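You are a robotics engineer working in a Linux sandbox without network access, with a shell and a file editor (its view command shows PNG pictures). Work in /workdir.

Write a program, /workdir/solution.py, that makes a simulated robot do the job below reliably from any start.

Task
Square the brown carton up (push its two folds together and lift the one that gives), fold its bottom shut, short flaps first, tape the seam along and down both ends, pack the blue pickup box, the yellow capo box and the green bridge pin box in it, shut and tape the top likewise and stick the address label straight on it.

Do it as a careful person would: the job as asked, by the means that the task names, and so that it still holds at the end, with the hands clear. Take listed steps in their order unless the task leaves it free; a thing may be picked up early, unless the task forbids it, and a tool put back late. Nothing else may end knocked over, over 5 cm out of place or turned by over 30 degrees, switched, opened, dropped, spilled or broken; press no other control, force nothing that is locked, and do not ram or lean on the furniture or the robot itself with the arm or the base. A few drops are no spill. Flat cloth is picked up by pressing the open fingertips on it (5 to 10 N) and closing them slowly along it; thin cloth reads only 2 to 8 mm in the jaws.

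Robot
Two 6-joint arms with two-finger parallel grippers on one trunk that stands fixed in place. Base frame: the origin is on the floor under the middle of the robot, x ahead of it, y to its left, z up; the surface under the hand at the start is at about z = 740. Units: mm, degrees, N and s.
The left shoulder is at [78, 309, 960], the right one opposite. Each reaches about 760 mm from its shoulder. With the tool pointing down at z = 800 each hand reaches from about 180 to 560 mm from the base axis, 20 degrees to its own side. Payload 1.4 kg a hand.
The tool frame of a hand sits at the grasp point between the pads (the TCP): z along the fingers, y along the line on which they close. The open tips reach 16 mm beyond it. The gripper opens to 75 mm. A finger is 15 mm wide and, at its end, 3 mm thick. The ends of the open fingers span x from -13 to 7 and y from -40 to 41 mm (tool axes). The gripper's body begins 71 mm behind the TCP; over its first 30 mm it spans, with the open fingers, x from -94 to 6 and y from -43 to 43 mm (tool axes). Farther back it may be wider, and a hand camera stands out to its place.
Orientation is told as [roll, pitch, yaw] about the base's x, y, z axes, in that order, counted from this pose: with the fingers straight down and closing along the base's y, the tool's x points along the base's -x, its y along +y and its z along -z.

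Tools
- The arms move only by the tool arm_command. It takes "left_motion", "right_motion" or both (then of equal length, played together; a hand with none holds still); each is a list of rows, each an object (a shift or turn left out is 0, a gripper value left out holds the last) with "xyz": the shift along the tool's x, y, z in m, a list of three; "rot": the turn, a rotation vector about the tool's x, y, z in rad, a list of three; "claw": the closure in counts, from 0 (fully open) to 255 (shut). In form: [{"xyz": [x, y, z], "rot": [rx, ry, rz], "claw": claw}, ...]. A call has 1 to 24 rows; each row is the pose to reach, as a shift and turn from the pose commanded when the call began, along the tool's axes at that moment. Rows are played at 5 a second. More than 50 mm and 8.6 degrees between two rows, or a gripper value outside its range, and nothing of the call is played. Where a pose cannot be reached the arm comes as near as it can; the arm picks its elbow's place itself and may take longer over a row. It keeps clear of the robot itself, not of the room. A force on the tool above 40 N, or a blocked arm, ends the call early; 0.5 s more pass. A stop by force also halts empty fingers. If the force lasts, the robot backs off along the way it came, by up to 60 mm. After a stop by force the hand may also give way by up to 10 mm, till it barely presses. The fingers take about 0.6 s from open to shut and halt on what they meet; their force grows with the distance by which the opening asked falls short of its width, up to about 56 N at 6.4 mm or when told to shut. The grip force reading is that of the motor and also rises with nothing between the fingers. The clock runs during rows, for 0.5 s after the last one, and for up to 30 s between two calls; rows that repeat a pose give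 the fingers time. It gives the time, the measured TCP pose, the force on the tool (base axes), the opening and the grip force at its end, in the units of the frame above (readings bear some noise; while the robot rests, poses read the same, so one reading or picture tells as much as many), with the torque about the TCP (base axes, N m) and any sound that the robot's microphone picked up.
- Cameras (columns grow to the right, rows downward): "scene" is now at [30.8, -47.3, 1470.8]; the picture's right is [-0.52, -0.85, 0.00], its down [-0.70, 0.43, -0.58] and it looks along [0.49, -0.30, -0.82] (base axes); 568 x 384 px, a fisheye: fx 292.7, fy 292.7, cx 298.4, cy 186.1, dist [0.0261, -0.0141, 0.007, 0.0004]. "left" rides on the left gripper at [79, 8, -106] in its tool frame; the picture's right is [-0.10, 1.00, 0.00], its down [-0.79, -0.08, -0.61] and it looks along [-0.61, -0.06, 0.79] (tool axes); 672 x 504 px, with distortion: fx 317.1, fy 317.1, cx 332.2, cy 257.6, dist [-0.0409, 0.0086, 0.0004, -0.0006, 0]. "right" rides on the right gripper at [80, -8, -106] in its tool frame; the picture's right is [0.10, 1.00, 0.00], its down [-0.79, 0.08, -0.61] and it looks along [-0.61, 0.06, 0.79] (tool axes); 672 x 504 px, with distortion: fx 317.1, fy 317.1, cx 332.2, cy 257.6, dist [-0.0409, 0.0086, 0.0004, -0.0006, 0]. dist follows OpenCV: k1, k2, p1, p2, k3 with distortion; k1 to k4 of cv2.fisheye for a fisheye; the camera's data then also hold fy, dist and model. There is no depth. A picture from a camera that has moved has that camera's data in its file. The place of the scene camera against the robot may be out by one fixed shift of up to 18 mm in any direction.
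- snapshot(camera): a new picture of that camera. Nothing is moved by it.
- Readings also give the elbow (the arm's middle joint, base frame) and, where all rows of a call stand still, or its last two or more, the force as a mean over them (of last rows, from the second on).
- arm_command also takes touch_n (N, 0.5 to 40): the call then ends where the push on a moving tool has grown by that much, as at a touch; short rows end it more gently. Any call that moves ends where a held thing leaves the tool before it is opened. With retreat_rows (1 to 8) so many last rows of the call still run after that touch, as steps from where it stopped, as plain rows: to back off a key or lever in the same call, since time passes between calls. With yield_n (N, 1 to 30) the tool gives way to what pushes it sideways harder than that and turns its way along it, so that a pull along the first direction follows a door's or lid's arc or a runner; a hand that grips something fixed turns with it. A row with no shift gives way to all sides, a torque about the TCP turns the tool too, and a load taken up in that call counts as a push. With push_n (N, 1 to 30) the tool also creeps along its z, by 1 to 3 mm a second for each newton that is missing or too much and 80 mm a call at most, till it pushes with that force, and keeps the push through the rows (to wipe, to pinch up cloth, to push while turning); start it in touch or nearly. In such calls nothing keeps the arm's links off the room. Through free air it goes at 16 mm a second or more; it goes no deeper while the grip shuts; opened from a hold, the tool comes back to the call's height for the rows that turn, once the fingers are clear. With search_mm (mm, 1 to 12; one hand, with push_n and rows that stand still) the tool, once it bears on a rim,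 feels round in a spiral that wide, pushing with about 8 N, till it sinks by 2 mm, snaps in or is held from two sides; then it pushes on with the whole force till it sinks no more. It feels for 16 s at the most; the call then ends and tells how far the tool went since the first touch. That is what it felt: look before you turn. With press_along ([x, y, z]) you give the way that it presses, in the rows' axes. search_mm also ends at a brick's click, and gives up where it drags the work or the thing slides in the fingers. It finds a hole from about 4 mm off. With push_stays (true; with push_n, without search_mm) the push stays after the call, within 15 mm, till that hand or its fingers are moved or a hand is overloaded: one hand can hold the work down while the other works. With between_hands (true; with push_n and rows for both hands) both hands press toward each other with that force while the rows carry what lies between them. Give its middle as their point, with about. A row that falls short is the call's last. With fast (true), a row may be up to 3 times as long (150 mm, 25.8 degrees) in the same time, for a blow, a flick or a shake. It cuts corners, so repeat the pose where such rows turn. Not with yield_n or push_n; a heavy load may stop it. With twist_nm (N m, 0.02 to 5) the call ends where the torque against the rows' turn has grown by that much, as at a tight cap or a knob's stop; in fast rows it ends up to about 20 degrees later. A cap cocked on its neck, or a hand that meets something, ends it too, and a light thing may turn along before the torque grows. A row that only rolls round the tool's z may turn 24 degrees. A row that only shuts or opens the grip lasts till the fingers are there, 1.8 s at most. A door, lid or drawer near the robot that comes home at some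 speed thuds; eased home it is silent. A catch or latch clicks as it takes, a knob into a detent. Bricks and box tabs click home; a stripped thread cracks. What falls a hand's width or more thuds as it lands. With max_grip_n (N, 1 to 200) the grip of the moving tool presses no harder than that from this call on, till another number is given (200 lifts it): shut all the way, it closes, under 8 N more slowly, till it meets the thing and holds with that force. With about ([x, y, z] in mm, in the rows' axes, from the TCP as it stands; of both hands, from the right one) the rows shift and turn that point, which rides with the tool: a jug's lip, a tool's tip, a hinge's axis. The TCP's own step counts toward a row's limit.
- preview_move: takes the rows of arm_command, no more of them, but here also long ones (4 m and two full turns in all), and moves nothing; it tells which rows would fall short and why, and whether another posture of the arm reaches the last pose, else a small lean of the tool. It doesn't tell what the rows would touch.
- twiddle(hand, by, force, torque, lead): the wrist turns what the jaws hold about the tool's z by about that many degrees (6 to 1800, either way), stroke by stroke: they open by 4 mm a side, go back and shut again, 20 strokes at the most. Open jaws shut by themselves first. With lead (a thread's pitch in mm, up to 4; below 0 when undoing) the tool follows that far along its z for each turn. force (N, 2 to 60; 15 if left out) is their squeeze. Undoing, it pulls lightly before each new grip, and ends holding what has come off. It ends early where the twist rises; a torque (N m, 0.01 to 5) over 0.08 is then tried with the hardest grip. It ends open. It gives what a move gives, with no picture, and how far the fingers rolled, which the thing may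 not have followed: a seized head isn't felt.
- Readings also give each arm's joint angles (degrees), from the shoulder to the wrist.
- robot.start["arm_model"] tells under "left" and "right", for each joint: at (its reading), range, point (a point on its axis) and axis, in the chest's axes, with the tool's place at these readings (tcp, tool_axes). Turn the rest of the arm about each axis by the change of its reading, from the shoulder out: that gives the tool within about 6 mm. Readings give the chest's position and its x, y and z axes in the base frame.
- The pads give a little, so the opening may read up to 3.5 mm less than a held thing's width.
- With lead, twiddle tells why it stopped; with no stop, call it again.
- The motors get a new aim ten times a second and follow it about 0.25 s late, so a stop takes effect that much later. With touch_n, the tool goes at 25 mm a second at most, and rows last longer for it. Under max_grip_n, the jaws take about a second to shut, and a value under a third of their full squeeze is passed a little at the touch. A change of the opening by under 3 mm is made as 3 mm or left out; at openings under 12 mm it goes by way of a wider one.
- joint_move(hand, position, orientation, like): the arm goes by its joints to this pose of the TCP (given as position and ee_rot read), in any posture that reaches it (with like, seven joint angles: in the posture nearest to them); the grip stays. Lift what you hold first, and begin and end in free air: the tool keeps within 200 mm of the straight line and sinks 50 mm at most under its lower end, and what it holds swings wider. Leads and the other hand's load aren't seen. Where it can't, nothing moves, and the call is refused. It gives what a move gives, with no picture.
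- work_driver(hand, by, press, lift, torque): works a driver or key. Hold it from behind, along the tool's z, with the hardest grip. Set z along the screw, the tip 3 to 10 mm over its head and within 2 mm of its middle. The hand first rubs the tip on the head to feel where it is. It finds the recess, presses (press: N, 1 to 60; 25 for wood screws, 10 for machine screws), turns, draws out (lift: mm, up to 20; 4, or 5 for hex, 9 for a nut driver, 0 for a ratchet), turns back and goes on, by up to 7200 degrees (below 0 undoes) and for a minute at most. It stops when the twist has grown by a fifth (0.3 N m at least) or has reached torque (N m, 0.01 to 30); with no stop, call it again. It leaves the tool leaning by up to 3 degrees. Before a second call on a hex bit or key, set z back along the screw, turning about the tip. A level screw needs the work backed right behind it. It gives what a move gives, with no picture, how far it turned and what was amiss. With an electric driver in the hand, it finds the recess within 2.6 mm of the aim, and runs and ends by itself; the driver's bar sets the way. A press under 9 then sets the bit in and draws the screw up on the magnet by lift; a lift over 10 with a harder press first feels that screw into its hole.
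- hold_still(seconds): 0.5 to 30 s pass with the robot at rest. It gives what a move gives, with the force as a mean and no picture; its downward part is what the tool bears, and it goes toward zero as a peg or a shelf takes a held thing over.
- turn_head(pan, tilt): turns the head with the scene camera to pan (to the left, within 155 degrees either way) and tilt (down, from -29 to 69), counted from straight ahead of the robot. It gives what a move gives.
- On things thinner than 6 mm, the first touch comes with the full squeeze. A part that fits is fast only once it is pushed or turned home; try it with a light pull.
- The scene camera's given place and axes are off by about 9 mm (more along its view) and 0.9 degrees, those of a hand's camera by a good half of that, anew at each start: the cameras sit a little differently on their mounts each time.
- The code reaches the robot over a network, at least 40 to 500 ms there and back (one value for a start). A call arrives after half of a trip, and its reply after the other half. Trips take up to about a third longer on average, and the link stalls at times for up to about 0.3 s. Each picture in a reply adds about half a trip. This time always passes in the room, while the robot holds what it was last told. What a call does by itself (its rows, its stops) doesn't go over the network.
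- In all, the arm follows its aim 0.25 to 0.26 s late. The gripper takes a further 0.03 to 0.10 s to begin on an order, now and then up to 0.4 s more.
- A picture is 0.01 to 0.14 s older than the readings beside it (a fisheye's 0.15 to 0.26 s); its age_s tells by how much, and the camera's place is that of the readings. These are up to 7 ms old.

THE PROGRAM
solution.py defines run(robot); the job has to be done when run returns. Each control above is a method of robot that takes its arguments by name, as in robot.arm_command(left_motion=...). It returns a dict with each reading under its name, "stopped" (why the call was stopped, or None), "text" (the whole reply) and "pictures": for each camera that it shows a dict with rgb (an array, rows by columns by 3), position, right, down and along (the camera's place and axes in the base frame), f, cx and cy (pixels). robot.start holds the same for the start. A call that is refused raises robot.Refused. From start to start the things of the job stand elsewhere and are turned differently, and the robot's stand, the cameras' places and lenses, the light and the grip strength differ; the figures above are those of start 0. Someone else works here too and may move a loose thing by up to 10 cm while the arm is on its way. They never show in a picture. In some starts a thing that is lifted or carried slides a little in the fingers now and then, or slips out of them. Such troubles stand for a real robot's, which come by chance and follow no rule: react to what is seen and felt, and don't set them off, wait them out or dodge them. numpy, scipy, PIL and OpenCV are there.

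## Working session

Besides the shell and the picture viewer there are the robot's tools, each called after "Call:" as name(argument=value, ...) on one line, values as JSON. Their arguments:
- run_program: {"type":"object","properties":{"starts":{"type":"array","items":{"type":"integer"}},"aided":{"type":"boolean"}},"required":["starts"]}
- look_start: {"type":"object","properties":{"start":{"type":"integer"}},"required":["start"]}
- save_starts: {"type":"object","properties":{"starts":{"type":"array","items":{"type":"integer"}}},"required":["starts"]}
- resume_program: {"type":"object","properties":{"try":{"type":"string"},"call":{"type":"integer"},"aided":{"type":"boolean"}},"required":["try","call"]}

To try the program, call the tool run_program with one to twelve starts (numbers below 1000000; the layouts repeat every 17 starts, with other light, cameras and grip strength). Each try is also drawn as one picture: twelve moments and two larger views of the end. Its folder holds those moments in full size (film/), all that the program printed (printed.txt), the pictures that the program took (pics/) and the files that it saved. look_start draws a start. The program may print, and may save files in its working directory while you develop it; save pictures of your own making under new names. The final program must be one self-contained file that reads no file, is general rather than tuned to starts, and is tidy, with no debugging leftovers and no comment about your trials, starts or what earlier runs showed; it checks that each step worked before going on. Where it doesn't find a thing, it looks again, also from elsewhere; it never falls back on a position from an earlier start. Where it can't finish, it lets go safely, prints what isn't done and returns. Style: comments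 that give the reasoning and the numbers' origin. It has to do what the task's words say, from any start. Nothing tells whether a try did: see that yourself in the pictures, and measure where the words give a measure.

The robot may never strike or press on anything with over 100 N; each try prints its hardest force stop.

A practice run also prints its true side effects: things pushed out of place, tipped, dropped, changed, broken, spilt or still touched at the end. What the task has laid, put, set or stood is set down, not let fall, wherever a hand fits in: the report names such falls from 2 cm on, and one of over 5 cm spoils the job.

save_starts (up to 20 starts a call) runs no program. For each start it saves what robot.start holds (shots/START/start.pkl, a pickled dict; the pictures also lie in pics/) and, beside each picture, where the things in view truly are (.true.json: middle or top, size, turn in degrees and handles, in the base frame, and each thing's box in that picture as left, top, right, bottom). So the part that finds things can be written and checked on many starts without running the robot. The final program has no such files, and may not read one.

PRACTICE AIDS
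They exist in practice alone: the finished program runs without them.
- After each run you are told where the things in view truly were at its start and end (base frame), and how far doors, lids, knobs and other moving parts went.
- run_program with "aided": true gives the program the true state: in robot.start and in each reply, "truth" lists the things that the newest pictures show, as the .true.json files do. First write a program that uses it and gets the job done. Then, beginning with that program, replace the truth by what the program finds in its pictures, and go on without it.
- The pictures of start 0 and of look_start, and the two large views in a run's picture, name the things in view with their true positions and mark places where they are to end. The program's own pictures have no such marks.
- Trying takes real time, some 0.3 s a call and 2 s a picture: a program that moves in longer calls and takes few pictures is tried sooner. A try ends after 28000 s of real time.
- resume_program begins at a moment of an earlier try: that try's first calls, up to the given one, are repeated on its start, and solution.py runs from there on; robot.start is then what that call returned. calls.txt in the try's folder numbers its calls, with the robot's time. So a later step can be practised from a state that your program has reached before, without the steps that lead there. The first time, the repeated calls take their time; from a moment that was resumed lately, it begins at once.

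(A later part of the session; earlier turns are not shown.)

```bash
cd /workdir; cat src/e_job.py
```

```text
# --------------------------------------------------------------------- the job

def stowed(arm):
    """A pose beside the trunk, from which the arm hides nothing of the table."""
    return Pose([90, -560 * arm.side, 950], rpy(0, 0, -120 if arm.side > 0 else 85))


def ready(arm):
    """A pose high above the arm's own side of the table."""
    return Pose([290, -420 * arm.side, 1050], rpy(0, -15, -25 * arm.side))


def leaning(toward, by, camera):
    """Tool axes with the fingers leaning from straight down, and the camera on the given side."""
    return axes(sind(by) * unit(toward) - cosd(by) * Z, np.asarray(camera, float))


def touching(spot, inward, R):
    """The pose at which the foremost edge of the shut fingertips meets a face at this spot."""
    return tip_at(spot - (abs(inward @ R[:, :2]) @ [7.5, 3]) * inward, R)


def finger_outline():
    """Points along the edges of the shut fingers' first 5 cm, in the tool frame."""
    ends, roots = np.vstack([finger_points(0, side) for side in (1, -1)]).reshape(2, 2, 4, 3).swapaxes(0, 1)
    return (ends + np.linspace(0, 0.6, 48)[:, None, None, None] * (roots - ends)).reshape(-1, 3)


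OUTLINE = finger_outline()


def against(flap, end, along, lever, R, force):
    """The pose at which the shut fingers push a flap at a place along it, with their tip this far from its crease.

    Where they lean over the flap's edge, they bear on that instead, like a wedge; the push is square
    to the faces that touch. Also gives the wedge's slope.
    """
    points = (OUTLINE - TIP * Z) @ R.T @ flap.R + [0, end * (lever - FLAP / 2), 0]
    first, less = (points[np.argmax(np.where(end * points[:, 1] < FLAP / 2 - cut, points[:, 2], -np.inf))] for cut in (0, 8))
    pose = tip_at(flap.at(along - first[0], end * (lever - FLAP / 2), -CARD / 2 - first[2]), R)
    slope = (first[2] - less[2]) / 8
    return pose.pushing(force * flap.R @ [0, -end * slope, 1], flap.at(along, first[1])), slope


def pushed_to(upright, end, pose):
    """The angle to which fingers at this pose have pushed a flap, given as it stood upright."""
    points = (pose.p + OUTLINE @ pose.R.T - upright.at(y=-end * FLAP / 2)) @ upright.R
    up, inward = end * points[:, 1], points[:, 2]
    radius = np.hypot(up, inward)
    return np.max(np.where(radius < FLAP, wrap(atan2d(inward, up) - 60) + 60 + atan2d(CARD / 2, radius), -90))


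def pinching(arm, flap, end, slant, along, depth, back=0):
    """The pose at which a hand holds a long flap: coming from its own side, slanted to the flap's edge."""
    inward, u = -end * flap.R[:, 1], flap.R[:, 0] * arm.side * np.sign(flap.R[1, 0])
    return Pose(flap.p - (along + 10 * back) * u + (depth - FLAP / 2 - back * (depth + 22)) * inward,
                axes(cosd(slant) * u + sind(slant) * inward, cosd(slant) * inward - sind(slant) * u))


class Job:
    def __init__(self, robot):
        self.body = Body(robot)
        self.left, self.right = self.body.arms
        self.carton = None
        self.things = {}        # name: blocks of what else stands on the table
        self.load = {self.left: None, self.right: None}

    def other(self, arm):
        return self.left if arm is self.right else self.right

    def shape(self, arm, width=None):
        return Shape(arm, arm.width if width is None else width, self.load[arm])

    def around(self, carton=None, without=(), other=None):
        """The obstacles: the things, the carton (as it is, or as given) and maybe another arm."""
        blocks = [b for name, some in self.things.items() if name not in without for b in some]
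        return Obstacles(blocks + (carton or self.carton).blocks(without), other)

    def travel(self, goals, widths=None, exact=True):
        """Takes arms by free ways to their goals, one after the other."""
        for arm, goal in goals.items():
            other = self.other(arm)
            shape = self.shape(arm, max((widths or {}).get(arm, 0), arm.width))
            if arm is next(iter(goals)) and len(goals) > 1 and Obstacles([], (self.shape(other), other.goal)).spare(shape, goal) < -3:
                self.travel({other: ready(other)}, exact=False)
            arm.trim = np.zeros(6)
            rows = route(shape, self.around(other=(self.shape(other), other.goal)), arm.goal, goal)
            if not self.body.play({arm: rows + rows[-1:]}, widths):
                raise Trouble(f"the {arm.name} arm met something on its way")
        if exact:
            self.body.settle(*goals)

    # ---------------------------------------------------------------- squaring

    def square_up(self, shift=85.0):
        body, left, right, flat = self.body, self.left, self.right, self.carton
        u = flat.R[:, 0]

        def at(angle):
            """The carton on its way up; it is pushed to the right to make room for the left hand."""
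            return Carton(flat.p + u * shift * np.clip((angle - 88) / 4, 0, 1), flat.R, angle)

        def hold(angle, force, y, roll, R):
            # The left fingers lean toward the carton, so that only their lowest edge meets the fold:
            # on the upper layer, a push would hold the carton shut.
            late, raised = np.clip((angle - 88) / 4, 0, 1), np.clip((angle - 65) / 20, 0, 1)
            tip = at(angle).at(-LONG / 2 - 4 - 2 * raised, y, 3 - CARD + 18 * raised)
            return tip_at(tip, R @ rpy(-roll - late * (57 - roll), 0, 0)).pushing(force * u - np.clip((60 - angle) / 3, 0, 7) * Z, tip)

        def lead(angle, force, y, R):
            # The fold lies against the side of the right fingers, 18 mm up, where they are 10 mm from
            # their middle; from 110 degrees on, their tip bears on the wall.
            depth = np.clip(angle / 5, 4, 18)
            out = CARD + 3 + depth * max(0.385, -cosd(angle) / sind(angle))
            tip = at(angle).at(LONG / 2 + WIDE * cosd(angle) + out, y, WIDE * sind(angle) - depth)
            along = unit(at(angle).at(-LONG / 2, y) - tip) - np.clip((angle - 100) / 50, 0, 1) * Z
            return tip_at(tip, R).pushing(force * unit(along), tip)

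        near = {a: self.around(at(a)) for a in (2, 46, 88, 92, 135)}
        options = []
        for y, roll, pitch, yaw in itertools.product((0, -25, 25, -42, 42), (43, 37, 31), (0, 10, 20), (0, 12, -12)):
            way = (y, roll, flat.R @ rot_z(90 + yaw) @ rot_y(-pitch))
            stations = [(hold(2, 0, *way).shifted(-8 * u + 30 * Z), near[2]), (hold(2, 30, *way), near[88]),
                        (hold(92, 6, *way), near[92])]
            options.append((abs(y) / 300 + pitch / 100 + abs(yaw) / 100 + (43 - roll) / 40,
                            self.shape(left, 0), stations, way))
        by_left = best_of(options, "hold the left fold")
        options = []
        for pitch, yaw in itertools.product((0, 15, 28, -12), (0, 15, -15)):
            way = (by_left[0], flat.R @ rot_z(90 + yaw) @ rpy(0, -pitch, 0))
            stations = [(lead(a, f, *way), near[a]) for a, f in ((2, 30), (46, 10), (88, 5), (92, 5), (135, 8))]
            options.append((abs(pitch) / 100 + abs(yaw) / 100, self.shape(right, 0), stations, way))
        by_right = best_of(options, "lead the right fold")

        def push(*steps, speed=40):
            body.play({left: [hold(a, f * (0.7 if a > 40 else 1), *by_left) for a, f in steps],
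                       right: [lead(a, f, *by_right) for a, f in steps]})

        def ramp(a, b, n):
            return np.linspace(a, b, n + 1)[1:]

        foot, fold = hold(2, 0, *by_left).pushing(7 * Z), lead(2, 0, *by_right)
        foot = Pose(foot.p, foot.R)
        self.travel({left: foot.shifted(-9 * u + 30 * Z), right: fold.shifted(10 * u + 30 * Z)}, {left: 0, right: 0}, False)
        body.move({left: foot.shifted(-8 * u + 3 * Z), right: fold.shifted(10 * u + 2 * Z)}, speed=30)
        body.settle(left, right, within=2)
        body.move({left: foot.shifted(-2 * Z).pushing(2 * u), right: lead(2, 2, *by_right)}, speed=15)
        def span():
            return np.linalg.norm(np.subtract(*(arm.pose.p + TIP * arm.pose.R[:, 2] for arm in body.arms)))

        push(*ramp((2, 2), (2, 10), 4), *ramp((2, 10), (11, 13), 5), (11, 13), (11, 13))
        flat_span = span()
        for force in (28, 33, 36):
            push(*ramp((11, 13), (13, force), 7), (13, force), (13, force), *ramp((13, force), (24, 18), 4),
                 *ramp((24, 18), (36, 13), 5), (36, 13))
            DEV.note(force, round(span() - flat_span, 1)); self.check('f')  #dev
            if span() < flat_span - 11:     # open to 36 degrees, the folds are 17 mm nearer
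                break
            push(*ramp((36, 13), (11, 13), 9))
        else:
            raise Trouble("the carton does not open")
        push(*ramp((36, 13), (54, 6), 6), *ramp((54, 6), (88, 3), 12), *ramp((88, 3), (92, 3), 9))
        self.check('90')  #dev
        push(*ramp((92, 3), (120, 4), 10))
        self.check('120')  #dev
        push(*ramp((120, 4), (137, 6), 7))
        self.check('137')  #dev
        push(*ramp((137, 6), (137, 10), 4))
        self.check('137+')  #dev
        push(*ramp((137, 10), (132, 3), 4), *ramp((132, 3), (92, 0), 10))
        body.move({left: left.goal.shifted(-25 * u + 15 * Z), right: right.goal.shifted(40 * u + 10 * Z)}, speed=60)
        self.check('released')  #dev
        self.carton = at(92).folded(85)

    # ---------------------------------------------------------------- turning

    def slide(self, goal):
        """Moves the lying carton over the table between the fingertips, low down, where they don't skew it."""
        body, first = self.body, self.carton
        way, sense = first.way_to(goal, 12), np.sign(turn_of(goal.R @ first.R.T)[2])
        near = [(carton, self.around(carton)) for carton in way[::4]]

        def press(arm, carton, gap, lean, aside, follow):
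            wall = carton.wall(arm.name)
            spot = wall.at(x=np.sign(wall.R[2, 0]) * (32 - WIDE / 2), z=-CARD / 2) + 32 * sense * arm.side * np.cross(Z, carton.R[:, 0])
            u = rot_z(aside) @ (follow * carton.R[:, 0] + (1 - follow) * way[6].R[:, 0])
            return touching(spot, wall.R[:, 2], leaning(-arm.side * u, lean, np.cross(u, Z))).shifted(-gap * wall.R[:, 2])

        hows = {}
        for arm in body.arms:
            shape = self.shape(arm, 0)
            hows[arm] = best_of([(abs(how[0] - 32) / 60 + abs(how[1]) / 100 + (1 - how[2]) / 10, shape,
                                  [(press(arm, carton, 0, *how), around) for carton, around in near] +
                                  [(press(arm, carton, 15, *how), around) for carton, around in (near[0], near[-1])], how)
                                 for how in itertools.product((26, 32, 40, 50), (0, 15, -15, 30, -30), (1, 0.5, 0))], "slide the carton")
        self.travel({arm: press(arm, first, 15, *how) for arm, how in hows.items()}, dict.fromkeys(hows, 0))
        body.move({arm: press(arm, first, -5, *how) for arm, how in hows.items()}, speed=30)
        self.check('held')  #dev
        body.play({arm: [press(arm, carton, -5, *how).pushing(1.5 * carton.wall(arm.name).R[:, 2]) for carton in way + way[-1:]]
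                   for arm, how in hows.items()})
        body.move({arm: press(arm, goal, 15, *how) for arm, how in hows.items()}, speed=40)
        self.check('slid'); say('   plan', goal)  #dev
        self.carton = goal

    def stand_up(self, goal, ahead=25):
        """Takes the lying carton by the upper flap of its near end, and rolls it onto the goal.

        The flap's crease would not bear the carton, so its far edge stays on the table all the way.
        """
        body, arm, end, first = self.body, self.left, goal.upper_end, self.carton
        key = ("back" if first.R[2, 2] > 0 else "front", end)
        way = first.way_to(goal, 24)
        bends = np.interp(range(25), (0, 16, 24), (ahead, ahead, 0))
        near = [(carton, bend, self.around(carton, without=[key])) for carton, bend in zip(way[::4], bends[::4])]

        def grasp(carton, bend, back, slant, along, depth):
            flap, u = carton.flap(*key, -bend), carton.R[:, 0]
            inward = -end * flap.R[:, 1]
            return Pose(flap.p + along * u + (depth - FLAP / 2 - back * (depth + 22)) * inward - back * 10 * u,
                        axes(cosd(slant) * u + sind(slant) * inward, inward))

        def entry(back, *how):
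            return Pose(grasp(first, 0, back, *how).p, grasp(first, ahead, back, *how).R)

        shape = self.shape(arm, 30)
        how = best_of([(abs(how[1] + 20) / 150 + (18 - how[2]) / 30 + abs(how[0] - 30) / 60, shape,
                        [(entry(1, *how), near[0][2]), (entry(0, *how), near[0][2]), (grasp(goal, 0, 1, *how), near[-1][2])] +
                        [(grasp(carton, bend, 0, *how), around) for carton, bend, around in near], how)
                       for how in itertools.product((22, 30, 40, 50), (0, -20, -40), (18, 12))], "hold a flap")
        self.travel({arm: entry(1, *how)}, {arm: 40})
        body.move({arm: entry(0, *how)}, speed=50)
        self.check('in')  #dev
        body.move({arm: grasp(first, ahead, 0, *how)}, speed=30, widths={arm: 0})
        body.grip({arm: 0})
        self.check('gripped')  #dev
        DEV.note('width', arm.width)  #dev
        for k in range(1, 25, 4):
            body.play({arm: [grasp(carton, bend, 0, *how).pushing(Z) for carton, bend in zip(way[k:k + 4], bends[k:])]})
            self.check('turn'); say('   plan', way[k + 3]); DEV.note('       ', arm.pose.p - arm.goal.p, turn_of(arm.pose.R @ arm.goal.R.T))  #dev
        body.move({arm: grasp(goal, 0, 0, *how)})
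        body.grip({arm: 24})
        body.move({arm: grasp(goal, 0, 1, *how)}, speed=60)
        self.check('let go')  #dev
        self.carton = goal

    # ---------------------------------------------------------------- folding

    def hold_flap(self, arm, goal, alongs, other=None):
        """Takes the upright near flap in the jaws, so that the hand also has room with the carton at the goal.

        Returns the hand's pose as a function of the carton and of how far (0 to 1) it has backed off.
        """
        key, shape = (goal.near_side, goal.upper_end), self.shape(arm, 30)
        places = [(self.carton, self.around(without=[key])), (goal, self.around(goal, [key], other))]
        how = best_of([(abs(how[0] - 45) / 100 + abs(alongs[0] - how[1]) / 60, shape,
                        [(pinching(arm, carton.flap(*key), key[1], *how, back), around)
                         for carton, around in places for back in (0, 1)], how)
                       for how in itertools.product((22, 30, 38, 45, 55, 65, 78, 90), alongs, (18,))], "hold a flap")

        def grasp(carton, back=0):
            return pinching(arm, carton.flap(*key), key[1], *how, back)

        self.travel({arm: grasp(self.carton, 1)}, {arm: 34})
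        self.body.move({arm: grasp(self.carton)}, speed=60)
        self.body.grip({arm: 0})
        return grasp

    def fold_short(self, arm):
        """Folds the short flap on this arm's side, while the other hand holds the near long flap."""
        body, carton, other = self.body, self.carton, self.other(arm)
        end, inward, holding, held = carton.upper_end, -arm.side * carton.R[:, 0], other.goal, carton.near_side
        near = -carton.wall(held).R[:, 2]

        def bent(angle):
            return carton.folded(np.interp(angle, (0, 25), (carton.square, 89)), held).bent({(arm.name, end): angle})

        def on_flap(angle, force, lean, pitch, spin):
            flap, late = bent(angle).flap(arm.name, end), np.interp(angle, (55, 100), (0, 1))
            lean = np.interp(angle, (100, 140), (lean, 0.7 * lean))
            R = axes(np.tan(np.radians([lean, pitch])) @ [inward, -near] - Z, near) @ rot_z(-late * spin * arm.side)
            beside = max(11 + np.tan(np.radians(pitch)) * (FLAP + 4 - 62 * cosd(angle)),
                         np.interp(angle + 12 * arm.side, (45, 100, 120, 150), (0, 90, 90, 65)))
            spot = flap.at(x=np.sign(flap.R[:, 0] @ near) * (WIDE / 2 - beside), y=end * (62 - FLAP / 2), z=-CARD / 2)
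            return touching(spot, flap.R[:, 2], R).pushing(force * flap.R[:, 2], spot)

        shape = self.shape(arm, 0)
        around = {a: self.around(bent(max(a, 0)), other=(self.shape(other), holding)) for a in (-18, 15, 45, 70, 90, 115, 130, 147)}
        how = best_of([(abs(how[0] - 15) / 60 + how[1] / 30 + abs(how[2] - 90) / 200, shape,
                        [(on_flap(a, 5 * (a > 0), *how), room) for a, room in around.items()], how)
                       for how in itertools.product((5, 15, 25, 30, 35), (0, 4, 8, 12, 18, 24), (90, 70, 110))], "fold a short flap")

        def push(poses):
            body.play({arm: poses, other: [holding.pushing(-pose.force * [1, 1, 0], pose.p) for pose in poses]})

        def note(what):  #dev
            self.check(what); f = self.seen.flap(arm.name, end); tip = arm.pose.p + 16 * arm.pose.R[:, 2]  #dev
            DEV.note('      ', *[(a.pose.p - a.goal.p) for a in body.arms], 'F', arm.force_at(tip) @ f.R, 'tip', (tip - f.p) @ f.R)  #dev
        self.travel({arm: on_flap(-18, 0, *how)}, {arm: 0})
        push([on_flap(a, np.interp(a, (0, 35), (1, 5.5)), *how) for a in np.arange(-14, 47, 5)])
        note('46')  #dev
        push([on_flap(a, 5, *how) for a in np.arange(50, 99, 4)])
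        note('98')  #dev
        push([on_flap(102, 5, *how).pushing(n * carton.R[:, 0] * np.sign(near @ np.cross(Z, carton.R[:, 0]))) for n in (1, 2, 2, 0, -2, -2, 0, 2, 2, 1)])
        note('wiggled')  #dev
        push([on_flap(a, 5, *how) for a in (*range(105, 150, 5), 148, 148)])
        note('148')  #dev
        push([on_flap(a, np.interp(a, (80, 145), (0, 4)), *how) for a in range(140, 60, -10)])
        body.move({arm: arm.goal.shifted(30 * Z)})
        self.check('released')  #dev
        self.carton = bent(85)

    def crease(self, side):
        """Squeezes a folded short flap against its wall, so that it stays down by itself.

        A crease keeps about half of its greatest bend. The jaws stand astride the wall, so the carton
        feels no push.
        """
        body, arm, carton, end = self.body, self.right, self.carton, self.carton.upper_end
        wall, key = carton.wall(side), (side, end)
        far = wall.R[:, 0] * np.sign(wall.R[0, 0])
        hinge = carton.flap(*key, 0).at(y=-end * FLAP / 2)

        def astride(depth, gap, width, lean, across):
            tip = hinge + across * far - depth * Z + (width / 2 - CARD / 2 - gap) * wall.R[:, 2]
            return tip_at(tip, leaning(far, lean, -far))

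        shape, around = self.shape(arm, 52), self.around(without=[key])
        how = best_of([(how[0] / 100 + abs(how[1]) / 200, shape,
                        [(astride(depth, 5, 52, *how), around) for depth in (-50, 30)] + [(astride(30, 0, 10, *how), around)], how)
                       for how in itertools.product((0, 8, 16, 24), range(-30, 31, 10))], "crease a flap")
        self.travel({arm: astride(-50, 6, 52, *how)}, {arm: 52})
        body.move({arm: [astride(depth, 6, 52, *how).pushing(-force * Z) for depth, force in ((-25, 0), (0, 7), (15, 7), (30, 6))]}, speed=35)
        def note(what):  #dev
            self.check(what); tip = arm.pose.p + 16 * arm.pose.R[:, 2]  #dev
            DEV.note('      ', arm.pose.p - arm.goal.p, 'F', arm.force_at(tip), 'tip', (tip - self.seen.flap(*key, 0).at(y=-end * FLAP / 2)) @ wall.R, arm.width)  #dev
        note('down')  #dev
        for width, force in ((36, 4), (14, 3)):
            body.move({arm: astride(30, 0, width, *how).pushing(-force * Z)}, speed=20, widths={arm: width})
            note('pinch')  #dev
        body.move({arm: astride(30, 6, 52, *how).pushing(-2 * Z)}, speed=40, widths={arm: 52})
        body.move({arm: astride(-40, 6, 52, *how)}, speed=60)
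        note('creased')  #dev
        self.carton = carton.bent({key: 88})

    def fold_long(self):
        """Folds both long flaps at once, so that the two pushes cancel: the far one with the right hand."""
        body, carton, end = self.body, self.carton, self.carton.upper_end
        keys = {self.left: (carton.near_side, end), self.right: (carton.far_side, end)}

        def on_flap(arm, angle, force, lean, heading, roll):
            flap, toward = carton.flap(*keys[arm], angle), rot_z(heading) @ unit((carton.middle - arm.base) * [1, 1, 0])
            along = -arm.side * np.sign(flap.R[1, 0]) * np.interp(angle, (35, 80), (0, 14))
            return against(flap, end, along, np.interp(angle, (20, 55), (57, 62)), leaning(toward, lean, -toward) @ rot_z(roll), force)

        def bent(angle):
            return carton.bent(dict.fromkeys(keys.values(), max(angle, 0)))

        def options(arm):
            shape, off = self.shape(arm, 0), [-7 * carton.flap(*keys[arm], a).R[:, 2] for a, _ in steps]
            for how in itertools.product(range(20, 71, 10), range(-30, 76, 15), range(-105, 106, 15)):
                slope = on_flap(arm, 0, 0, *how)[1]
                if 0.3 < slope < 1.1:
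                    yield (abs(how[0] - 50) / 150 + abs(how[1] - 25 * (arm.side > 0)) / 150 + abs(slope - 0.6) / 2, shape,
                           [(on_flap(arm, *step, *how)[0].shifted(d), around) for step, d, around in zip(steps, off, near)], how)

        steps = ((-18, 0), (25, 6), (55, 8), (90, 8))
        near = [self.around(bent(a)) for a, _ in steps]
        hows = dict(zip(body.arms, best_pair(*map(options, body.arms), "fold the long flaps")))
        self.travel({arm: on_flap(arm, -18, 0, *how)[0] for arm, how in hows.items()}, dict.fromkeys(hows, 0))
        # In steps, and harder where the flaps lag, so that the push never points far from their way.
        # Friction drags the soft arms along the flaps; after each step that is taken out again.
        angle, aim, force, extra, drag = -10, -10, 0.0, 0.0, dict.fromkeys(hows, NONE)
        while angle < 84:
            before, aim = (aim, force), min(max(angle, -10) + 11, 91)
            force = np.interp(aim, (0, 32, 50), (0.7, 7, 8)) + extra
            body.play({arm: [on_flap(arm, *step, *how)[0].shifted(-drag[arm]) for step in np.linspace(before, (aim, force), 4)[1:]]
                       for arm, how in hows.items()})
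            angles = {arm: pushed_to(carton.flap(*key, 0), end, arm.pose) for arm, key in keys.items()}
            angle = np.mean(list(angles.values()))
            extra = max(0, extra + np.clip((aim - angle - 3) / 5, -2, 1))
            self.check(f'bend {aim:.0f} {force:.1f} -> {np.round(list(angles.values()))}'); DEV.note('      ', *drag.values())  #dev
            if extra > 4 or min(angles.values()) < -30:
                break
            for arm, how in hows.items():
                drag[arm] = drag[arm] + 0.6 * (arm.pose.p - on_flap(arm, angle, 0, *how)[0].p) @ (np.eye(3) - np.outer(*[carton.flap(*keys[arm], angle).R[:, 2]] * 2))
        body.move({arm: Pose(arm.pose.p, arm.goal.R) for arm in keys}, speed=40)
        body.move({arm: arm.goal.shifted(60 * Z) for arm in keys}, speed=60)
        self.check('released')  #dev
        self.carton = bent(50)

    # ---------------------------------------------------------------- taping

    def take_gun(self):
        """Takes the gun by its handle. Where the wrist can't turn far enough, the jaws turn the gun."""
        body, arm, gun = self.body, self.right, self.gun
        self.held = gun_in_tool(SLANT)

        def grasp(turned, up):
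            return Pose(gun.p + gun.R @ HANDLE + up * Z, rot_z(turned) @ gun.R @ self.held.R.T)

        turned = next((a for a in range(0, 30, 2) if min(arm.room(grasp(a, up)) for up in (0, 70)) > 3), None)
        DEV.note('dry', 'turned', turned)  #dev
        self.travel({arm: grasp(turned, 70)}, {arm: 60})
        body.move({arm: grasp(turned, 0)}, speed=50)
        body.grip({arm: 0})
        body.grip({arm: 0})
        del self.things["red tape gun"]
        self.load[arm] = np.column_stack([self.held.p + GUN_BALLS[:, :3] @ self.held.R.T, GUN_BALLS[:, 3]])
        R = rot_z(turned) @ gun.R
        body.move({arm: [wielding(self.held, grasp(turned, up).p - R @ HANDLE, R) for up in (0, 80)]}, speed=60)

    def straddle(self, s, above, force, lean, heading, camera):
        """The left hand's pose with one fingertip on each long flap."""
        way = self.carton.R[:, 0] * np.sign(self.carton.R[1, 0])
        toward, tip = -rot_z(heading) @ way, self.carton.middle + s * way + (TALL / 2 + CARD / 2 + above) * Z
        return touching(tip, -Z, leaning(toward, lean, camera * toward)).pushing(-force * Z, tip)

    def hold_shut(self, s, how):
        body, arm, carton = self.body, self.left, self.carton
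        self.travel({arm: self.straddle(s, 70, 0, *how)}, {arm: OPEN})
        for above, force, width in ((38, 0, OPEN), (25, 7, 62), (13, 11, 46), (3, 14, 32), (0, 15, 26)):
            body.move({arm: self.straddle(s, above, force, *how)}, speed=30, widths={arm: width})
            self.check(f'shut {above}'); DEV.note('      ', arm.pose.p - arm.goal.p, arm.force_at(arm.pose.p + 16 * arm.pose.R[:, 2]), arm.width)  #dev
        self.carton = carton.bent({(side, carton.upper_end): 90 for side in carton.SIDES})

    def rolling(self, s, lean, force, gap=0.0, drag=0.0):
        roller, press = on_seam(self.carton, s)
        way = self.carton.R[:, 0] * np.sign(self.carton.R[1, 0])
        ahead = np.cross(press, np.cross(way, -Z))
        return wielding(self.held, roller - gap * press, gun_axes(way, lean)).pushing(force * press + drag * ahead, roller)

    def steady(self, gun_poses, force):
        """The pose at which the left fingertips hold the carton down beside the seam, out of the gun's way."""
        arm, carton = self.left, self.carton
        way = carton.R[:, 0] * np.sign(carton.R[1, 0])
        radial = unit((carton.middle - arm.base) * [1, 1, 0])

        def pressing(above, force, s, w, lean, heading, roll):
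            tip, toward = carton.middle + s * way + w * np.cross(way, Z) + (TALL / 2 + CARD / 2 + above) * Z, rot_z(heading) @ radial
            return touching(tip, -Z, leaning(toward, lean, -toward) @ rot_z(roll)).pushing(-force * Z, tip)

        shape, around = self.shape(arm, 0), self.around(other=(self.shape(self.right), *gun_poses))
        how = best_of([(abs(how[0] - 50) / 200 + abs(how[1]) / 200 + how[2] / 200 + abs(how[3]) / 300 + abs(how[4]) / 600, shape,
                        [(pressing(0, force, *how), around), (pressing(25, 0, *how), around)], how)
                       for how in itertools.product((30, 60, 90), (48, 62), (55, 65, 75), range(-75, 1, 15), range(-90, 91, 45))],
                      "steady the carton")
        return lambda above, force: pressing(above, force, *how)

    def check(self, what):  #dev
        self.seen = true_carton(self, getattr(self, 'seen', self.carton)); say(what, self.seen)  #dev
```

```bash
cd /workdir; cat dev/devlib.py dev/b.py dev/dry.py dev/off.py; cat tmp/e68b.py; cat tmp/tipon.py
```

```text
import os, time, warnings
warnings.simplefilter('ignore')
np.set_printoptions(precision=1, suppress=True, linewidth=200)
class Dev:
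    """development hooks: logging, state saving for resume"""
    def __init__(s):
        s.f = open('log.txt', 'w', buffering=1) if os.path.exists('.link') else None
        s.n = 0; s.truth = {}; s.states = {}; s.pics = []; s.keep = False; s.t0 = time.time(); s.quiet = False
    def note(s, *a): print(*a, file=s.f)
    def hook(s, robot):
        dev = s
        class Proxy:
            start = robot.start; Refused = robot.Refused
            def __getattr__(p, name):
                def g(**kw):
                    dev.n += 1; r = getattr(robot, name)(**kw); dev.eat(r); return r
                return g
        s.eat(robot.start); return Proxy()
    def eat(s, r):
        for t in r.get('truth', []): s.truth[t['name']] = dict(t, n=s.n)
    def moved(s, b, paths):
        r = b.reply
        if r['stopped']: s.note(s.n, 'STOP', r['stopped'], [l for l in r['text'].split('\n') if ':' not in l[:30] or 'short' in l][:3])
        extra = [l for l in r['text'].split('\n') if any(w in l for w in ('sound', 'heard', 'short', 'clear of'))]
        if extra: s.note(s.n, 'TEXT', extra)
        if not s.quiet:
            for a in paths: s.note(s.n, a.name[0], 'goal', a.goal.p, 'err', a.pose.p - a.goal.p, turn_of(a.pose.R @ a.goal.R.T), 'F', a.goal.force, r[a.name + '_contact_force'], 'w', a.width)
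        s.save(b)
    def save(s, b):
        s.states[s.n] = pickle.dumps(dict(head=b.head, truth=s.truth, extra=getattr(s, 'extra', None), arms=[{k: (('P', v.__dict__) if isinstance(v, Pose) else v) for k, v in a.__dict__.items()} for a in b.arms]))
        pickle.dump(s.states, open('states.pkl', 'wb'))
    def restore(s, b):
        if RESUME is None: return False
        import base64
        s.n = RESUME[0]; d = pickle.loads(base64.b64decode(RESUME[1])); b.head = d['head']; s.truth = {**d['truth'], **s.truth}; s.extra = d['extra']
        for a, v in zip(b.arms, d['arms']):
            for k, x in v.items(): setattr(a, k, Pose(**x[1]) if isinstance(x, tuple) and isinstance(x[0], str) else x)
        return True
    def looked(s, b, cam, r):
        c = r['pictures'][cam]; k = 1 if cam == 'scene' else -1
        cv2.imwrite(f'v{s.n:03d}{cam[0]}.jpg', c['rgb'][::k, ::k, ::-1], [1, 93])
        d = dict(c); d['rgb'] = cv2.imencode('.png', c['rgb'])[1]
        pickle.dump(dict(n=s.n, cam=cam, pic=d, reply={k: v for k, v in b.reply.items() if k not in ('pictures', 'truth', 'text')}, truth=r.get('truth'),
                         cal=([(a.offset, a.shift, a.camera) for a in b.arms], b.head)), open(f'p{s.n:03d}.pkl', 'wb'))
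    def chose(s, what, e, score):
        shape, st, ans = s.best; txt = ''
        if e < 0.5:
            k = int(np.argmin([ease(shape, [x]) for x in st])); txt = f'station {k}/{len(st)} ' + why(st[k][1], shape, st[k][0])
        s.note('choose', what, round(e, 2), round(score, 2), [x for x in ans if np.ndim(x) == 0] if isinstance(ans, tuple) else '', txt)
    def state(s, what=''):
        o = []
        for n, t in s.truth.items():
            if t['n'] < s.n - 2: continue
            if n == 'brown carton': o.insert(0, f"C{t['centre']} y{t['yaw']} t{t['tilt']}")
            elif n.startswith('brown carton') and 'now' in t: o.append(''.join(w[0] for w in n.split()[2:]).upper() + f"={t['now']:.0f}")
        s.note('   ', s.n, what, ' '.join(o[:1] + sorted(o[1:])))
def why(obs,shape,pose):
    points, radii, want = shape.spheres(pose)
    out = abs((points - obs.p[:, None]) @ obs.R) - obs.half[:, None]
    gap = (np.linalg.norm(np.maximum(out, 0), axis=2) + np.minimum(out.max(2), 0))-radii-want
    b,k=np.unravel_index(gap.argmin(),gap.shape)
    o=''
    if obs.other:
        for t in (False,True):
            p=shape.spheres(pose,t)[0]; m,r,_=obs.other[t]; d=cdist(p,m)-r-radii[:,None]
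            if t: d=np.where(np.maximum(radii[:,None],r)>34,d,999)
            i,j=np.unravel_index(d.argmin(),d.shape); o+=f' other{int(t)} {d.min():.0f} ({shape.balls[i,:3] if i<len(shape.balls) else i-len(shape.balls)} r{r[j]:.0f} at {m[j].round()})'
    return o+f" room {shape.arm.room(pose):.0f} q {shape.arm.joints_for(pose).round()} gap {gap.min():.1f} block {b} {obs.p[b]} ball {shape.balls[k] if k<len(shape.balls) else k-len(shape.balls)}"
RESUME = None
DEV = Dev()
CAL11 = dict(left=([-0.15, 0.24, 0.18, 1.57, -0.64, -1.6], [3.6, -3.4, 0]), right=([0.29, -0.44, 0.44, 2.22, 1.09, -1.27], [8.06, -1.5, 0]))
def true_things(job):
    T = DEV.truth
    for n in ('blue pickup box', 'yellow capo box', 'green bridge pin box', 'label feeder', 'red tape gun'):
        if n in T: job.things[n] = [Block(T[n]['centre'], rot_z(T[n]['yaw']), T[n]['size'])]
    if 'red tape gun' in T:
        g = job.things['red tape gun'][0]
        job.things['red tape gun'] = [Block(g.at(-90, -18), g.R, [126, 30, 40]), Block(g.at(30, 15), g.R, [88, 88, 58]), Block(g.at(100, -35), g.R @ rot_z(-25), [115, 40, 58])]
def dev_job(robot):
    job = Job(DEV.hook(robot)); b = job.body
    if not DEV.restore(b):
        for a in b.arms: a.offset, a.shift = map(np.array, CAL11[a.name])
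        b.start_afresh()
        b.take(b.robot.turn_head(pan=-15, tilt=55))
        b.play({a: a.swing(a.goal, stowed(a)) for a in b.arms}); b.look('scene')
        DEV.truth.update({'red tape gun': dict(centre=[420, -524, 769], size=[307, 125, 58], yaw=2, n=0), 'label feeder': dict(centre=[610, 99, 777], size=[120, 118, 75], yaw=-85, n=0)})
    true_things(job); job.things['leaflet'] = [leaflet_block([679, -207], -87)]
    return job
def true_carton(job, like):
    """the carton as the truth has it (hinge pivots give the axes)"""
    job.body.look('scene'); T = DEV.truth; c = T['brown carton']
    fresh = {k[13:]: t for k, t in T.items() if k.startswith('brown carton ') and t['n'] >= DEV.n - 1}
    a = next((t['now'] if k != 'back wall' else 180 - t['now'] for k, t in fresh.items() if k.endswith('wall')), like.square)
    flaps = {**like.flaps, **{(k.split()[0], 1 if 'top' in k else -1): t['now'] for k, t in fresh.items() if k.endswith('flap')}}
    def model(x): return Carton(x[:3], turn(x[3:]) @ like.R, a, flaps)
    def res(x):
        m = model(x); r = [m.wall('front').p - c['centre']] if c['n'] >= DEV.n - 1 else []
        for k, t in fresh.items():
            if k.endswith('wall'): r.append(m.wall(k.split()[0]).p - t['centre'])
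            elif k.endswith('flap'): r.append(m.flap(k.split()[0], 1 if 'top' in k else -1).p - t['centre'])
        return np.r_[np.ravel(r), x[3:] * 1e-3]
    s = least_squares(res, np.r_[like.p, 0, 0, 0]); m = model(s.x); m.miss = abs(s.fun).max(); return m
def say(what, m):
    m.miss = getattr(m, "miss", 0)
    DEV.note('   ', DEV.n, what, 'mid', m.middle, 'u', (m.R[:, 0] * 100).round(), 'v', (m.R[:, 1] * 100).round(), 'sq', round(m.square), 'low', round(m.lowest - TABLE, 1),
             ' '.join(f"{k[0][0].upper()}{'BT'[k[1] > 0]}{v:.0f}" for k, v in m.flaps.items() if abs(v) > 1.5), '' if m.miss < 3 else f'miss {m.miss:.0f}')
def true_gun(job):
    t = DEV.truth['red tape gun']; R = rot_z(t['yaw']); job.gun = Pose(np.array(t['centre']) + R @ [141.5, -50.3, -1], R)
def gun_note(job, what=''):
    job.body.look('scene'); t = DEV.truth.get('red tape gun'); R = job.right.pose
    if not t or t['n'] < DEV.n: return DEV.note('   ', DEV.n, what, 'gun unseen')
    G = Pose(R.p + R.R @ job.held.p, R.R @ job.held.R)
    c = G.p + G.R @ [-141.5, 50.3, 1]; h = G.p + G.R @ [-235, 32, 1]
    DEV.note('   ', DEV.n, what, 'gun true-model (gun axes): centre', (t['centre'] - c) @ G.R, 'handle', (t['handles'][0] - h) @ G.R, 'tilt', t['tilt'], round(np.degrees(np.arccos(G.R[2, 2]))), 'w', job.right.width, job.body.reply['right_grip_force'])
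def leaflet_block(c, yaw):
    R = rot_z(yaw); return Block(np.r_[c[:2], 873] + R @ [0, -29, 0], R @ rot_x(-27), [420, 4, 297])
# b.py [run call] < experiment : build solution.py from src/*.py + dev hooks + the experiment on stdin
import sys,pickle,glob,base64
lib=''.join(open(f).read() for f in sorted(glob.glob('/workdir/src/*.py')))+open('/workdir/dev/devlib.py').read()
if len(sys.argv)>2:
    h=pickle.load(open(f'/workdir/runs/{sys.argv[1]}/states.pkl','rb')); n=int(sys.argv[2])
    lib=lib.replace('RESUME = None',f'RESUME = ({n}, {base64.b64encode(h[n])!r})')
open('/workdir/solution.py','w').write(lib+sys.stdin.read())
# dry.py run call < experiment : builds solution.py (as b.py) and runs it on an ideal robot; planned carton stands in for the truth
import sys,subprocess,os,glob
exp=sys.stdin.read(); open("/workdir/tmp/last_exp.py","w").write(exp); subprocess.run([sys.executable,'/workdir/dev/b.py']+sys.argv[1:],input=exp,text=True)
os.chdir('/workdir/tmp'); exec(open('/workdir/solution.py').read()); src=open('/workdir/dev/off.py').read(); exec(src[src.index('class Fake'):])
rs=[d for d in recs(sys.argv[1]) if d['truth']]; d=min(rs,key=lambda d:abs(d['n']-int(sys.argv[2])-.6))
robot=Dry(d['reply']); first=[True]; real=true_carton
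robot.snapshot=lambda camera:None; robot.hold_still=lambda seconds:robot.r
def true_carton(job,like):
    if not first: job.carton.miss=0; return job.carton
    first.clear(); DEV.truth.update({t['name']:dict(t,n=DEV.n) for t in d['truth']}); return real(job,like)
Body.look=lambda *a:None; DEV.save=lambda b:None; Body.settle=lambda *a,**k:None
def note(*a):
    if a[0] in('choose','route','dry'): print(*a,flush=True)
def moved(s,b,paths):
    for a in b.arms: a.q=a.joints_for(a.goal)
    if min(a.room(p) for a,ps in paths.items() for p in ps)<5: print('  room',[(a.name,round(min(a.room(p) for p in ps))) for a,ps in paths.items()])
DEV.note=note; Dev.moved=moved
try: run(robot); print('dry ok', robot.rows/5,'s')
except Trouble as e: print('TROUBLE',e)
# offline helper: from off import *  (library + loaders of saved pictures)
import glob,sys
exec(''.join(open(f).read() for f in sorted(glob.glob('/workdir/src/*.py')))+open('/workdir/dev/devlib.py').read())
class Fake:
    def __init__(s,reply): s.start=reply
def recs(run): return [pickle.load(open(f,'rb')) for f in sorted(glob.glob(f'/workdir/runs/{run}/p[0-9]*.pkl'))]
def view_of(d,b=None,cal=False):
    b=b or Body(Fake(d['reply'])); b.take(d['reply'])
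    if cal:
        for a,c in zip(b.arms,d['cal'][0]): a.offset,a.shift,a.camera=c
        b.head=d['cal'][1]
    p=dict(d['pic']); p['rgb']=cv2.imdecode(p['rgb'],1); return View(p,b,d['cam'])
class Dry:
    """a robot that goes exactly where it is told"""
    class Refused(Exception): pass
    def __init__(s,reply):
        s.start=s.r=dict(reply,stopped=None,text='',pictures={}); s.rows=0
        s.pose={h:Pose(reply[h+'_position'],rpy(*reply[h+'_ee_rot'])) for h in('left','right')}
    def arm_command(s,**k):
        s.r=dict(s.r)
        for h in s.pose:
            if h+'_motion' in k:
                m=k[h+'_motion'][-1]; P=s.pose[h]; P=s.pose[h]=Pose(P.p+P.R@m['xyz']*1000,P.R@turn(np.degrees(m['rot']))); n=len(k[h+'_motion'])
                s.r[h+'_position']=P.p; s.r[h+'_ee_rot']=Rotation.from_matrix(P.R@np.diag([-1.,1,-1])).as_euler('xyz',degrees=True)
                if 'claw' in m: s.r[h+'_grip_width']=75*(1-m['claw']/255)
        s.rows+=n; return s.r
def dry_job(run='030_start11'):
    DEV.truth=pickle.load(open(f'/workdir/runs/{run}/truth.pkl','rb')); DEV.quiet=True; DEV.save=lambda b:None
    job=Job(Dry(recs(run)[0]['reply'])); true_things(job); c=DEV.truth['brown carton']
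    job.carton=Carton([*c['centre'][:2],743.5],rot_z(c['yaw']),2); job.check=lambda w:None; job.body.settle=lambda *a,**k:None
    job.things['leaflet']=[Block(job.carton.at(0,290,130),job.carton.R@rot_x(-20),[380,10,280])]
    return job
def survey(n): return f'030_start{n}' if n in (0,1,2,3,4,5,10,11) else f'064_start{n}'
def layout(n): return pickle.load(open(f'/workdir/runs/{survey(n)}/truth.pkl','rb'))
def run(robot):
    job = dev_job(robot); DEV.quiet=True; b=job.body; L,R=b.arms
    job.carton = true_carton(job, Carton([338,-193,866],rot_z(-77)@rot_x(-90),88).bent({('right',-1):78,('left',-1):86})); true_gun(job)
    say('start',job.carton)
    job.fold_long()
    job.carton=true_carton(job,job.carton)
    job.take_gun(); gun_note(job)
    how=(52,0,-1)
    job.travel({R:job.rolling(-182,12,0,60)})
    job.hold_shut(60,how)
    job.carton=true_carton(job,job.carton)
    b.move({R:job.rolling(-182,12,0,15)}); b.settle(R); job.check('before')
    def note(w):
        job.check(w); p=R.pose.p+R.pose.R@job.held.p; g=R.goal.p+R.goal.R@job.held.p
        DEV.note('      roller',(p-job.seen.middle)@job.seen.R,'err',p-g,'F',R.force_at(p)-GUN_WEIGHT*Z,'w',R.width,L.pose.p-L.goal.p)
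    hold=L.goal
    def go(*steps,speed=30):
        rows=R.line([job.rolling(*s) for s in steps],speed)
        b.play({R:rows,L:[hold.pushing(-0.7*r.force*[1,1,0]) for r in rows]})
    go((-182,12,0,0),(-182,12,1.5,0),(-182,12,1.5,0),speed=15); note('pressed 1.5')
    go((-160,12,1.5,0,0)); note('up 1.5')
    go((-160,12,3,0,0),(-138,12,3,0,0)); note('up 3')
    go((-132,12,4,0,1),(-126,12,4,0,1),(-120,12,5,0,1),(-113,12,6,0,1),(-90,12,5,0,0),speed=20); note('edge')
    go((-90,12,3),(-60,12,3)); note('3N')
    go((-60,12,1.5),(-30,12,1.5)); note('1.5N')
    go((-30,12,5),(5,12,5)); note('5'); b.look('left')
    for lean,f in ((-25,3),(-42,2),(-50,2),(-56,2),(-56,5),(-62,5),(-62,9)):
        go((5,lean,f),(5,lean,f)); note(f'lean {lean} {f}'); b.look('left')
    go((5,-50,0,40),(5,0,0,60)); note('off'); b.look('left')
from off import *
run,side,armname=sys.argv[1:4]; n0,n1=map(int,sys.argv[4:6])
h=pickle.load(open(f'/workdir/runs/{run}/states.pkl','rb'))
like=Carton([338,-193,866],rot_z(-77)@rot_x(-90),88)
class J: pass
for d in recs(run):
    if not(n0<=d['n']<=n1) or d['cam']!='scene': continue
    job=J(); job.body=J(); job.body.look=lambda c:None
    DEV.n=d['n']; DEV.truth={t['name']:dict(t,n=d['n']) for t in d['truth']}
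    like=true_carton(job,like)
    A=Arm(armname); s=pickle.loads(h[max(k for k in h if k<d['n'])])['arms'][armname=='right']
    for k,x in s.items(): setattr(A,k,Pose(**x[1]) if isinstance(x,tuple) and isinstance(x[0],str) else x)
    f=like.flap(side,-1); P=A.pose
    pts=(P.p+OUTLINE@P.R.T-f.at(y=FLAP/2))@f.R*[1,-1,1]
    on=pts[pts[:,1]<FLAP]; k=on[:,2].argmax() if len(on) else 0
    tip=(P.p+16*P.R[:,2]-f.at(y=FLAP/2))@f.R*[1,-1,1]
    hb=hand_shape(0); hp=(P.p+hb[:,:3]@P.R.T-f.p)@f.R; out=abs(hp)-f.half; g=np.linalg.norm(np.maximum(out,0),axis=1)+np.minimum(out.max(1),0)-hb[:,3]; g[hb[:,2]>-30]=999
    print(d['n'],round(like.flaps[side,-1]),'tip(along,lever,normal)',tip,'contact',on[k] if len(on) else None,'F',A.force_at(P.p+16*P.R[:,2])@f.R*[1,-1,1],'body gap',g.min().round(),hb[g.argmin()],'miss',round(like.miss,1))
```

```bash
cd /workdir; head -50 runs/070_start11/log.txt | cut -c1-220; dev/py tmp/tipon.py 070_start11 front left 165 187 | cut -c1-200; dev/py tmp/tipon.py 070_start11 back right 165 187 | cut -c1-200
```

```text
    162 start mid [ 424.8 -199.9  866.2] u [ 22. -97.  -0.] v [   0.    0. -100.] sq 87 low 0.6 RB96 BB-6 LB97 
choose fold the long flaps [40, 40] 1.71 ((60, 0, -30), (30, 30, 15)) [1. 1. 1.]
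route right 0.0 11 [13 13] 
route left 0.0 42 [13 13] 
route right 0.0 14 [13.  3.] 
    173 bend 1 0.9 -> [3. 3.] mid [ 421.1 -199.9  866.2] u [ 22. -98.  -0.] v [  -0.    0. -100.] sq 87 low 0.7 FB2 RB96 LB96 
       [0. 0. 0.] [0. 0. 0.]
    175 bend 14 3.4 -> [14. 17.] mid [ 420.9 -199.   866.3] u [ 16. -99.  -0.] v [  -0.    0. -100.] sq 88 low 0.7 FB11 RB96 BB12 LB96 
       [-0.6  1.4 -5.6] [ 0.   0.3 -2.2]
    177 bend 27 5.9 -> [23. 29.] mid [ 428.5 -197.9  867. ] u [ 14. -99.   0.] v [   1.    0. -100.] sq 87 low 0.7 FB14 RB96 BB27 LB96 
       [ -3.3   4.7 -12.6] [ 0.9 -0.6 -4.3]
    179 bend 37 7.3 -> [29. 39.] mid [ 427.1 -198.2  866.4] u [ 12. -99.  -0.] v [   0.    0. -100.] sq 87 low 0.7 FB22 RB96 BB37 LB96 
       [ -7.    8.1 -18.5] [ 2.2 -1.3 -6.6]
    181 bend 45 7.7 -> [64. 55.] mid [ 484.1 -192.8  866.6] u [  -2. -100.   -0.] v [   0.    0. -100.] sq 87 low 1.0 FB8 RB96 BB22 LB96 
       [-11.6   7.7 -25.2] [ 2.  -2.4 -5.9]
    183 bend 70 8.0 -> [91. 64.] mid [ 482.  -192.8  866.4] u [  -2. -100.    0.] v [   0.   -0. -100.] sq 87 low 0.4 FB14 FT2 RB96 BB22 LB96 
       [ -7.8  11.3 -22.5] [-5.2  0.6 -2.2]
    185 bend 88 8.0 -> [113.  54.] mid [ 492.4 -194.8  866.4] u [  -6. -100.    0.] v [   0.   -0. -100.] sq 87 low 0.7 FB19 RB96 BB22 LB96 
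       [-11.7  14.8 -23.2] [-4.6  3.  -2.5]
    187 bend 91 8.4 -> [114.  54.] mid [ 487.8 -197.5  866.3] u [-13. -99.  -0.] v [   0.    0. -100.] sq 91 low 0.6 FB18 RB96 BB22 LB96 
       [-16.1  17.1 -23.6] [18.9  4.2 -5.2]
    190 released mid [ 489.3 -193.5  866.4] u [-13. -99.   0.] v [   0.   -0. -100.] sq 88 low 0.8 FB8 RB96 BB22 LB96 
dry turned 18
route right 0.0 28 [13. 13.] 
    201  gun true-model (gun axes): centre [-0.1  0.4 -2.4] handle [-0.   1.8 -2.5] tilt 0 0 w 22.0 52.2
route right 0.0 27 [13 13] 
route left -80.8 120 [ -5. -74.] [-7, 1, -3, -7, 11, 39, 70, 101, 100, 107, 106, 108, 121, 141, 157, 157, 154, 151, 148, 145, 142, 139, 131, 120, 109, 98, 89, 81, 74, 68, 63, 61, 59, 59, 59, 60, 61, 63, 65, 55, 40, 25, 7
173 2 tip(along,lever,normal) [  9.   47.5 -14.4] contact [-8.  74.5  2.6] F [-1.   0.7  0.7] body gap 11.0 [ -6.  33. -82.  14.] miss 0.7
175 11 tip(along,lever,normal) [ 7.6 45.6 -7.1] contact [-8.8 74.1  4.1] F [0.2 0.3 3.4] body gap 15.0 [ -6.  33. -82.  14.] miss 1.2
177 14 tip(along,lever,normal) [ 6.8 46.2 -4.1] contact [-8.6 74.1  5.7] F [-1.6  1.3  5.8] body gap 14.0 [ -6.  33. -82.  14.] miss 0.7
179 22 tip(along,lever,normal) [ 6.3 44.  -3.4] contact [-9.4 74.2  3.5] F [-0.1 -0.2  8.3] body gap 16.0 [ -6.  33. -82.  14.] miss 1.0
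181 8 tip(along,lever,normal) [ 2.9 35.5 -7.3] contact [-22.7  73.8   3.5] F [ 0.4 -2.9  4.8] body gap 12.0 [-28.6  26.4 -44.8   0. ] miss 0.8
183 14 tip(along,lever,normal) [-4.1  5.3 -7.1] contact [-42.3  66.2   2.2] F [-0.4 -3.2  3. ] body gap 8.0 [-64.2  26.4 -44.8   0. ] miss 1.0
185 19 tip(along,lever,normal) [ -1.5 -19.3  -9.6] contact [ -2.8 -13.   -4.1] F [ 0.6 -3.7  2.4] body gap 3.0 [-64.2  26.4 -44.8   0. ] miss 1.0
187 18 tip(along,lever,normal) [ -0.1 -18.9  -7.9] contact [ -1.9 -12.6  -2.4] F [ 1.1 -4.3  3.5] body gap 2.0 [-64.2  26.4 -44.8   0. ] miss 1.0
173 -1 tip(along,lever,normal) [ -2.7  54.9 -21.2] contact [ 0.5 74.4 -0.3] F [-0.2  0.   1.2] body gap 26.0 [  7.  -26.4 -44.8   0. ] miss 0.7
175 12 tip(along,lever,normal) [ -1.8  52.8 -13.4] contact [ 0.1 73.8  1.2] F [-0.1  0.1  3.3] body gap 28.0 [  7.  -26.4 -44.8   0. ] miss 1.2
177 27 tip(along,lever,normal) [-0.8 53.5 -5.4] contact [ 0.7 74.3  3.2] F [-0.6  3.1  5.7] body gap 30.0 [  7.  -26.4 -44.8   0. ] miss 0.7
179 37 tip(along,lever,normal) [ 0.3 61.2 -4.7] contact [ 0.7 63.1  2.7] F [-0.6  3.3  6.7] body gap 39.0 [  7.  -26.4 -44.8   0. ] miss 1.0
181 37 tip(along,lever,normal) [ -6.4 104.9  74.6] contact None F [-0.9  0.4  3.8] body gap 61.0 [-64.2 -26.4 -44.8   0. ] miss 0.8
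183 22 tip(along,lever,normal) [-7.8 72.6 88.8] contact [-8.4 74.5 96.7] F [-0.8 -7.   4.7] body gap 60.0 [-64.2 -26.4 -44.8   0. ] miss 1.0
185 22 tip(along,lever,normal) [-8.6 52.8 67.6] contact [-11.8  74.4  83. ] F [-0.2 -5.6  0.9] body gap 47.0 [-64.2 -26.4 -44.8   0. ] miss 1.0
187 22 tip(along,lever,normal) [-13.1  55.8  65.4] contact [-17.   74.4  81. ] F [-1.6 -1.3  3.5] body gap 53.0 [-28.6 -26.4 -44.8   0. ] miss 1.0
```

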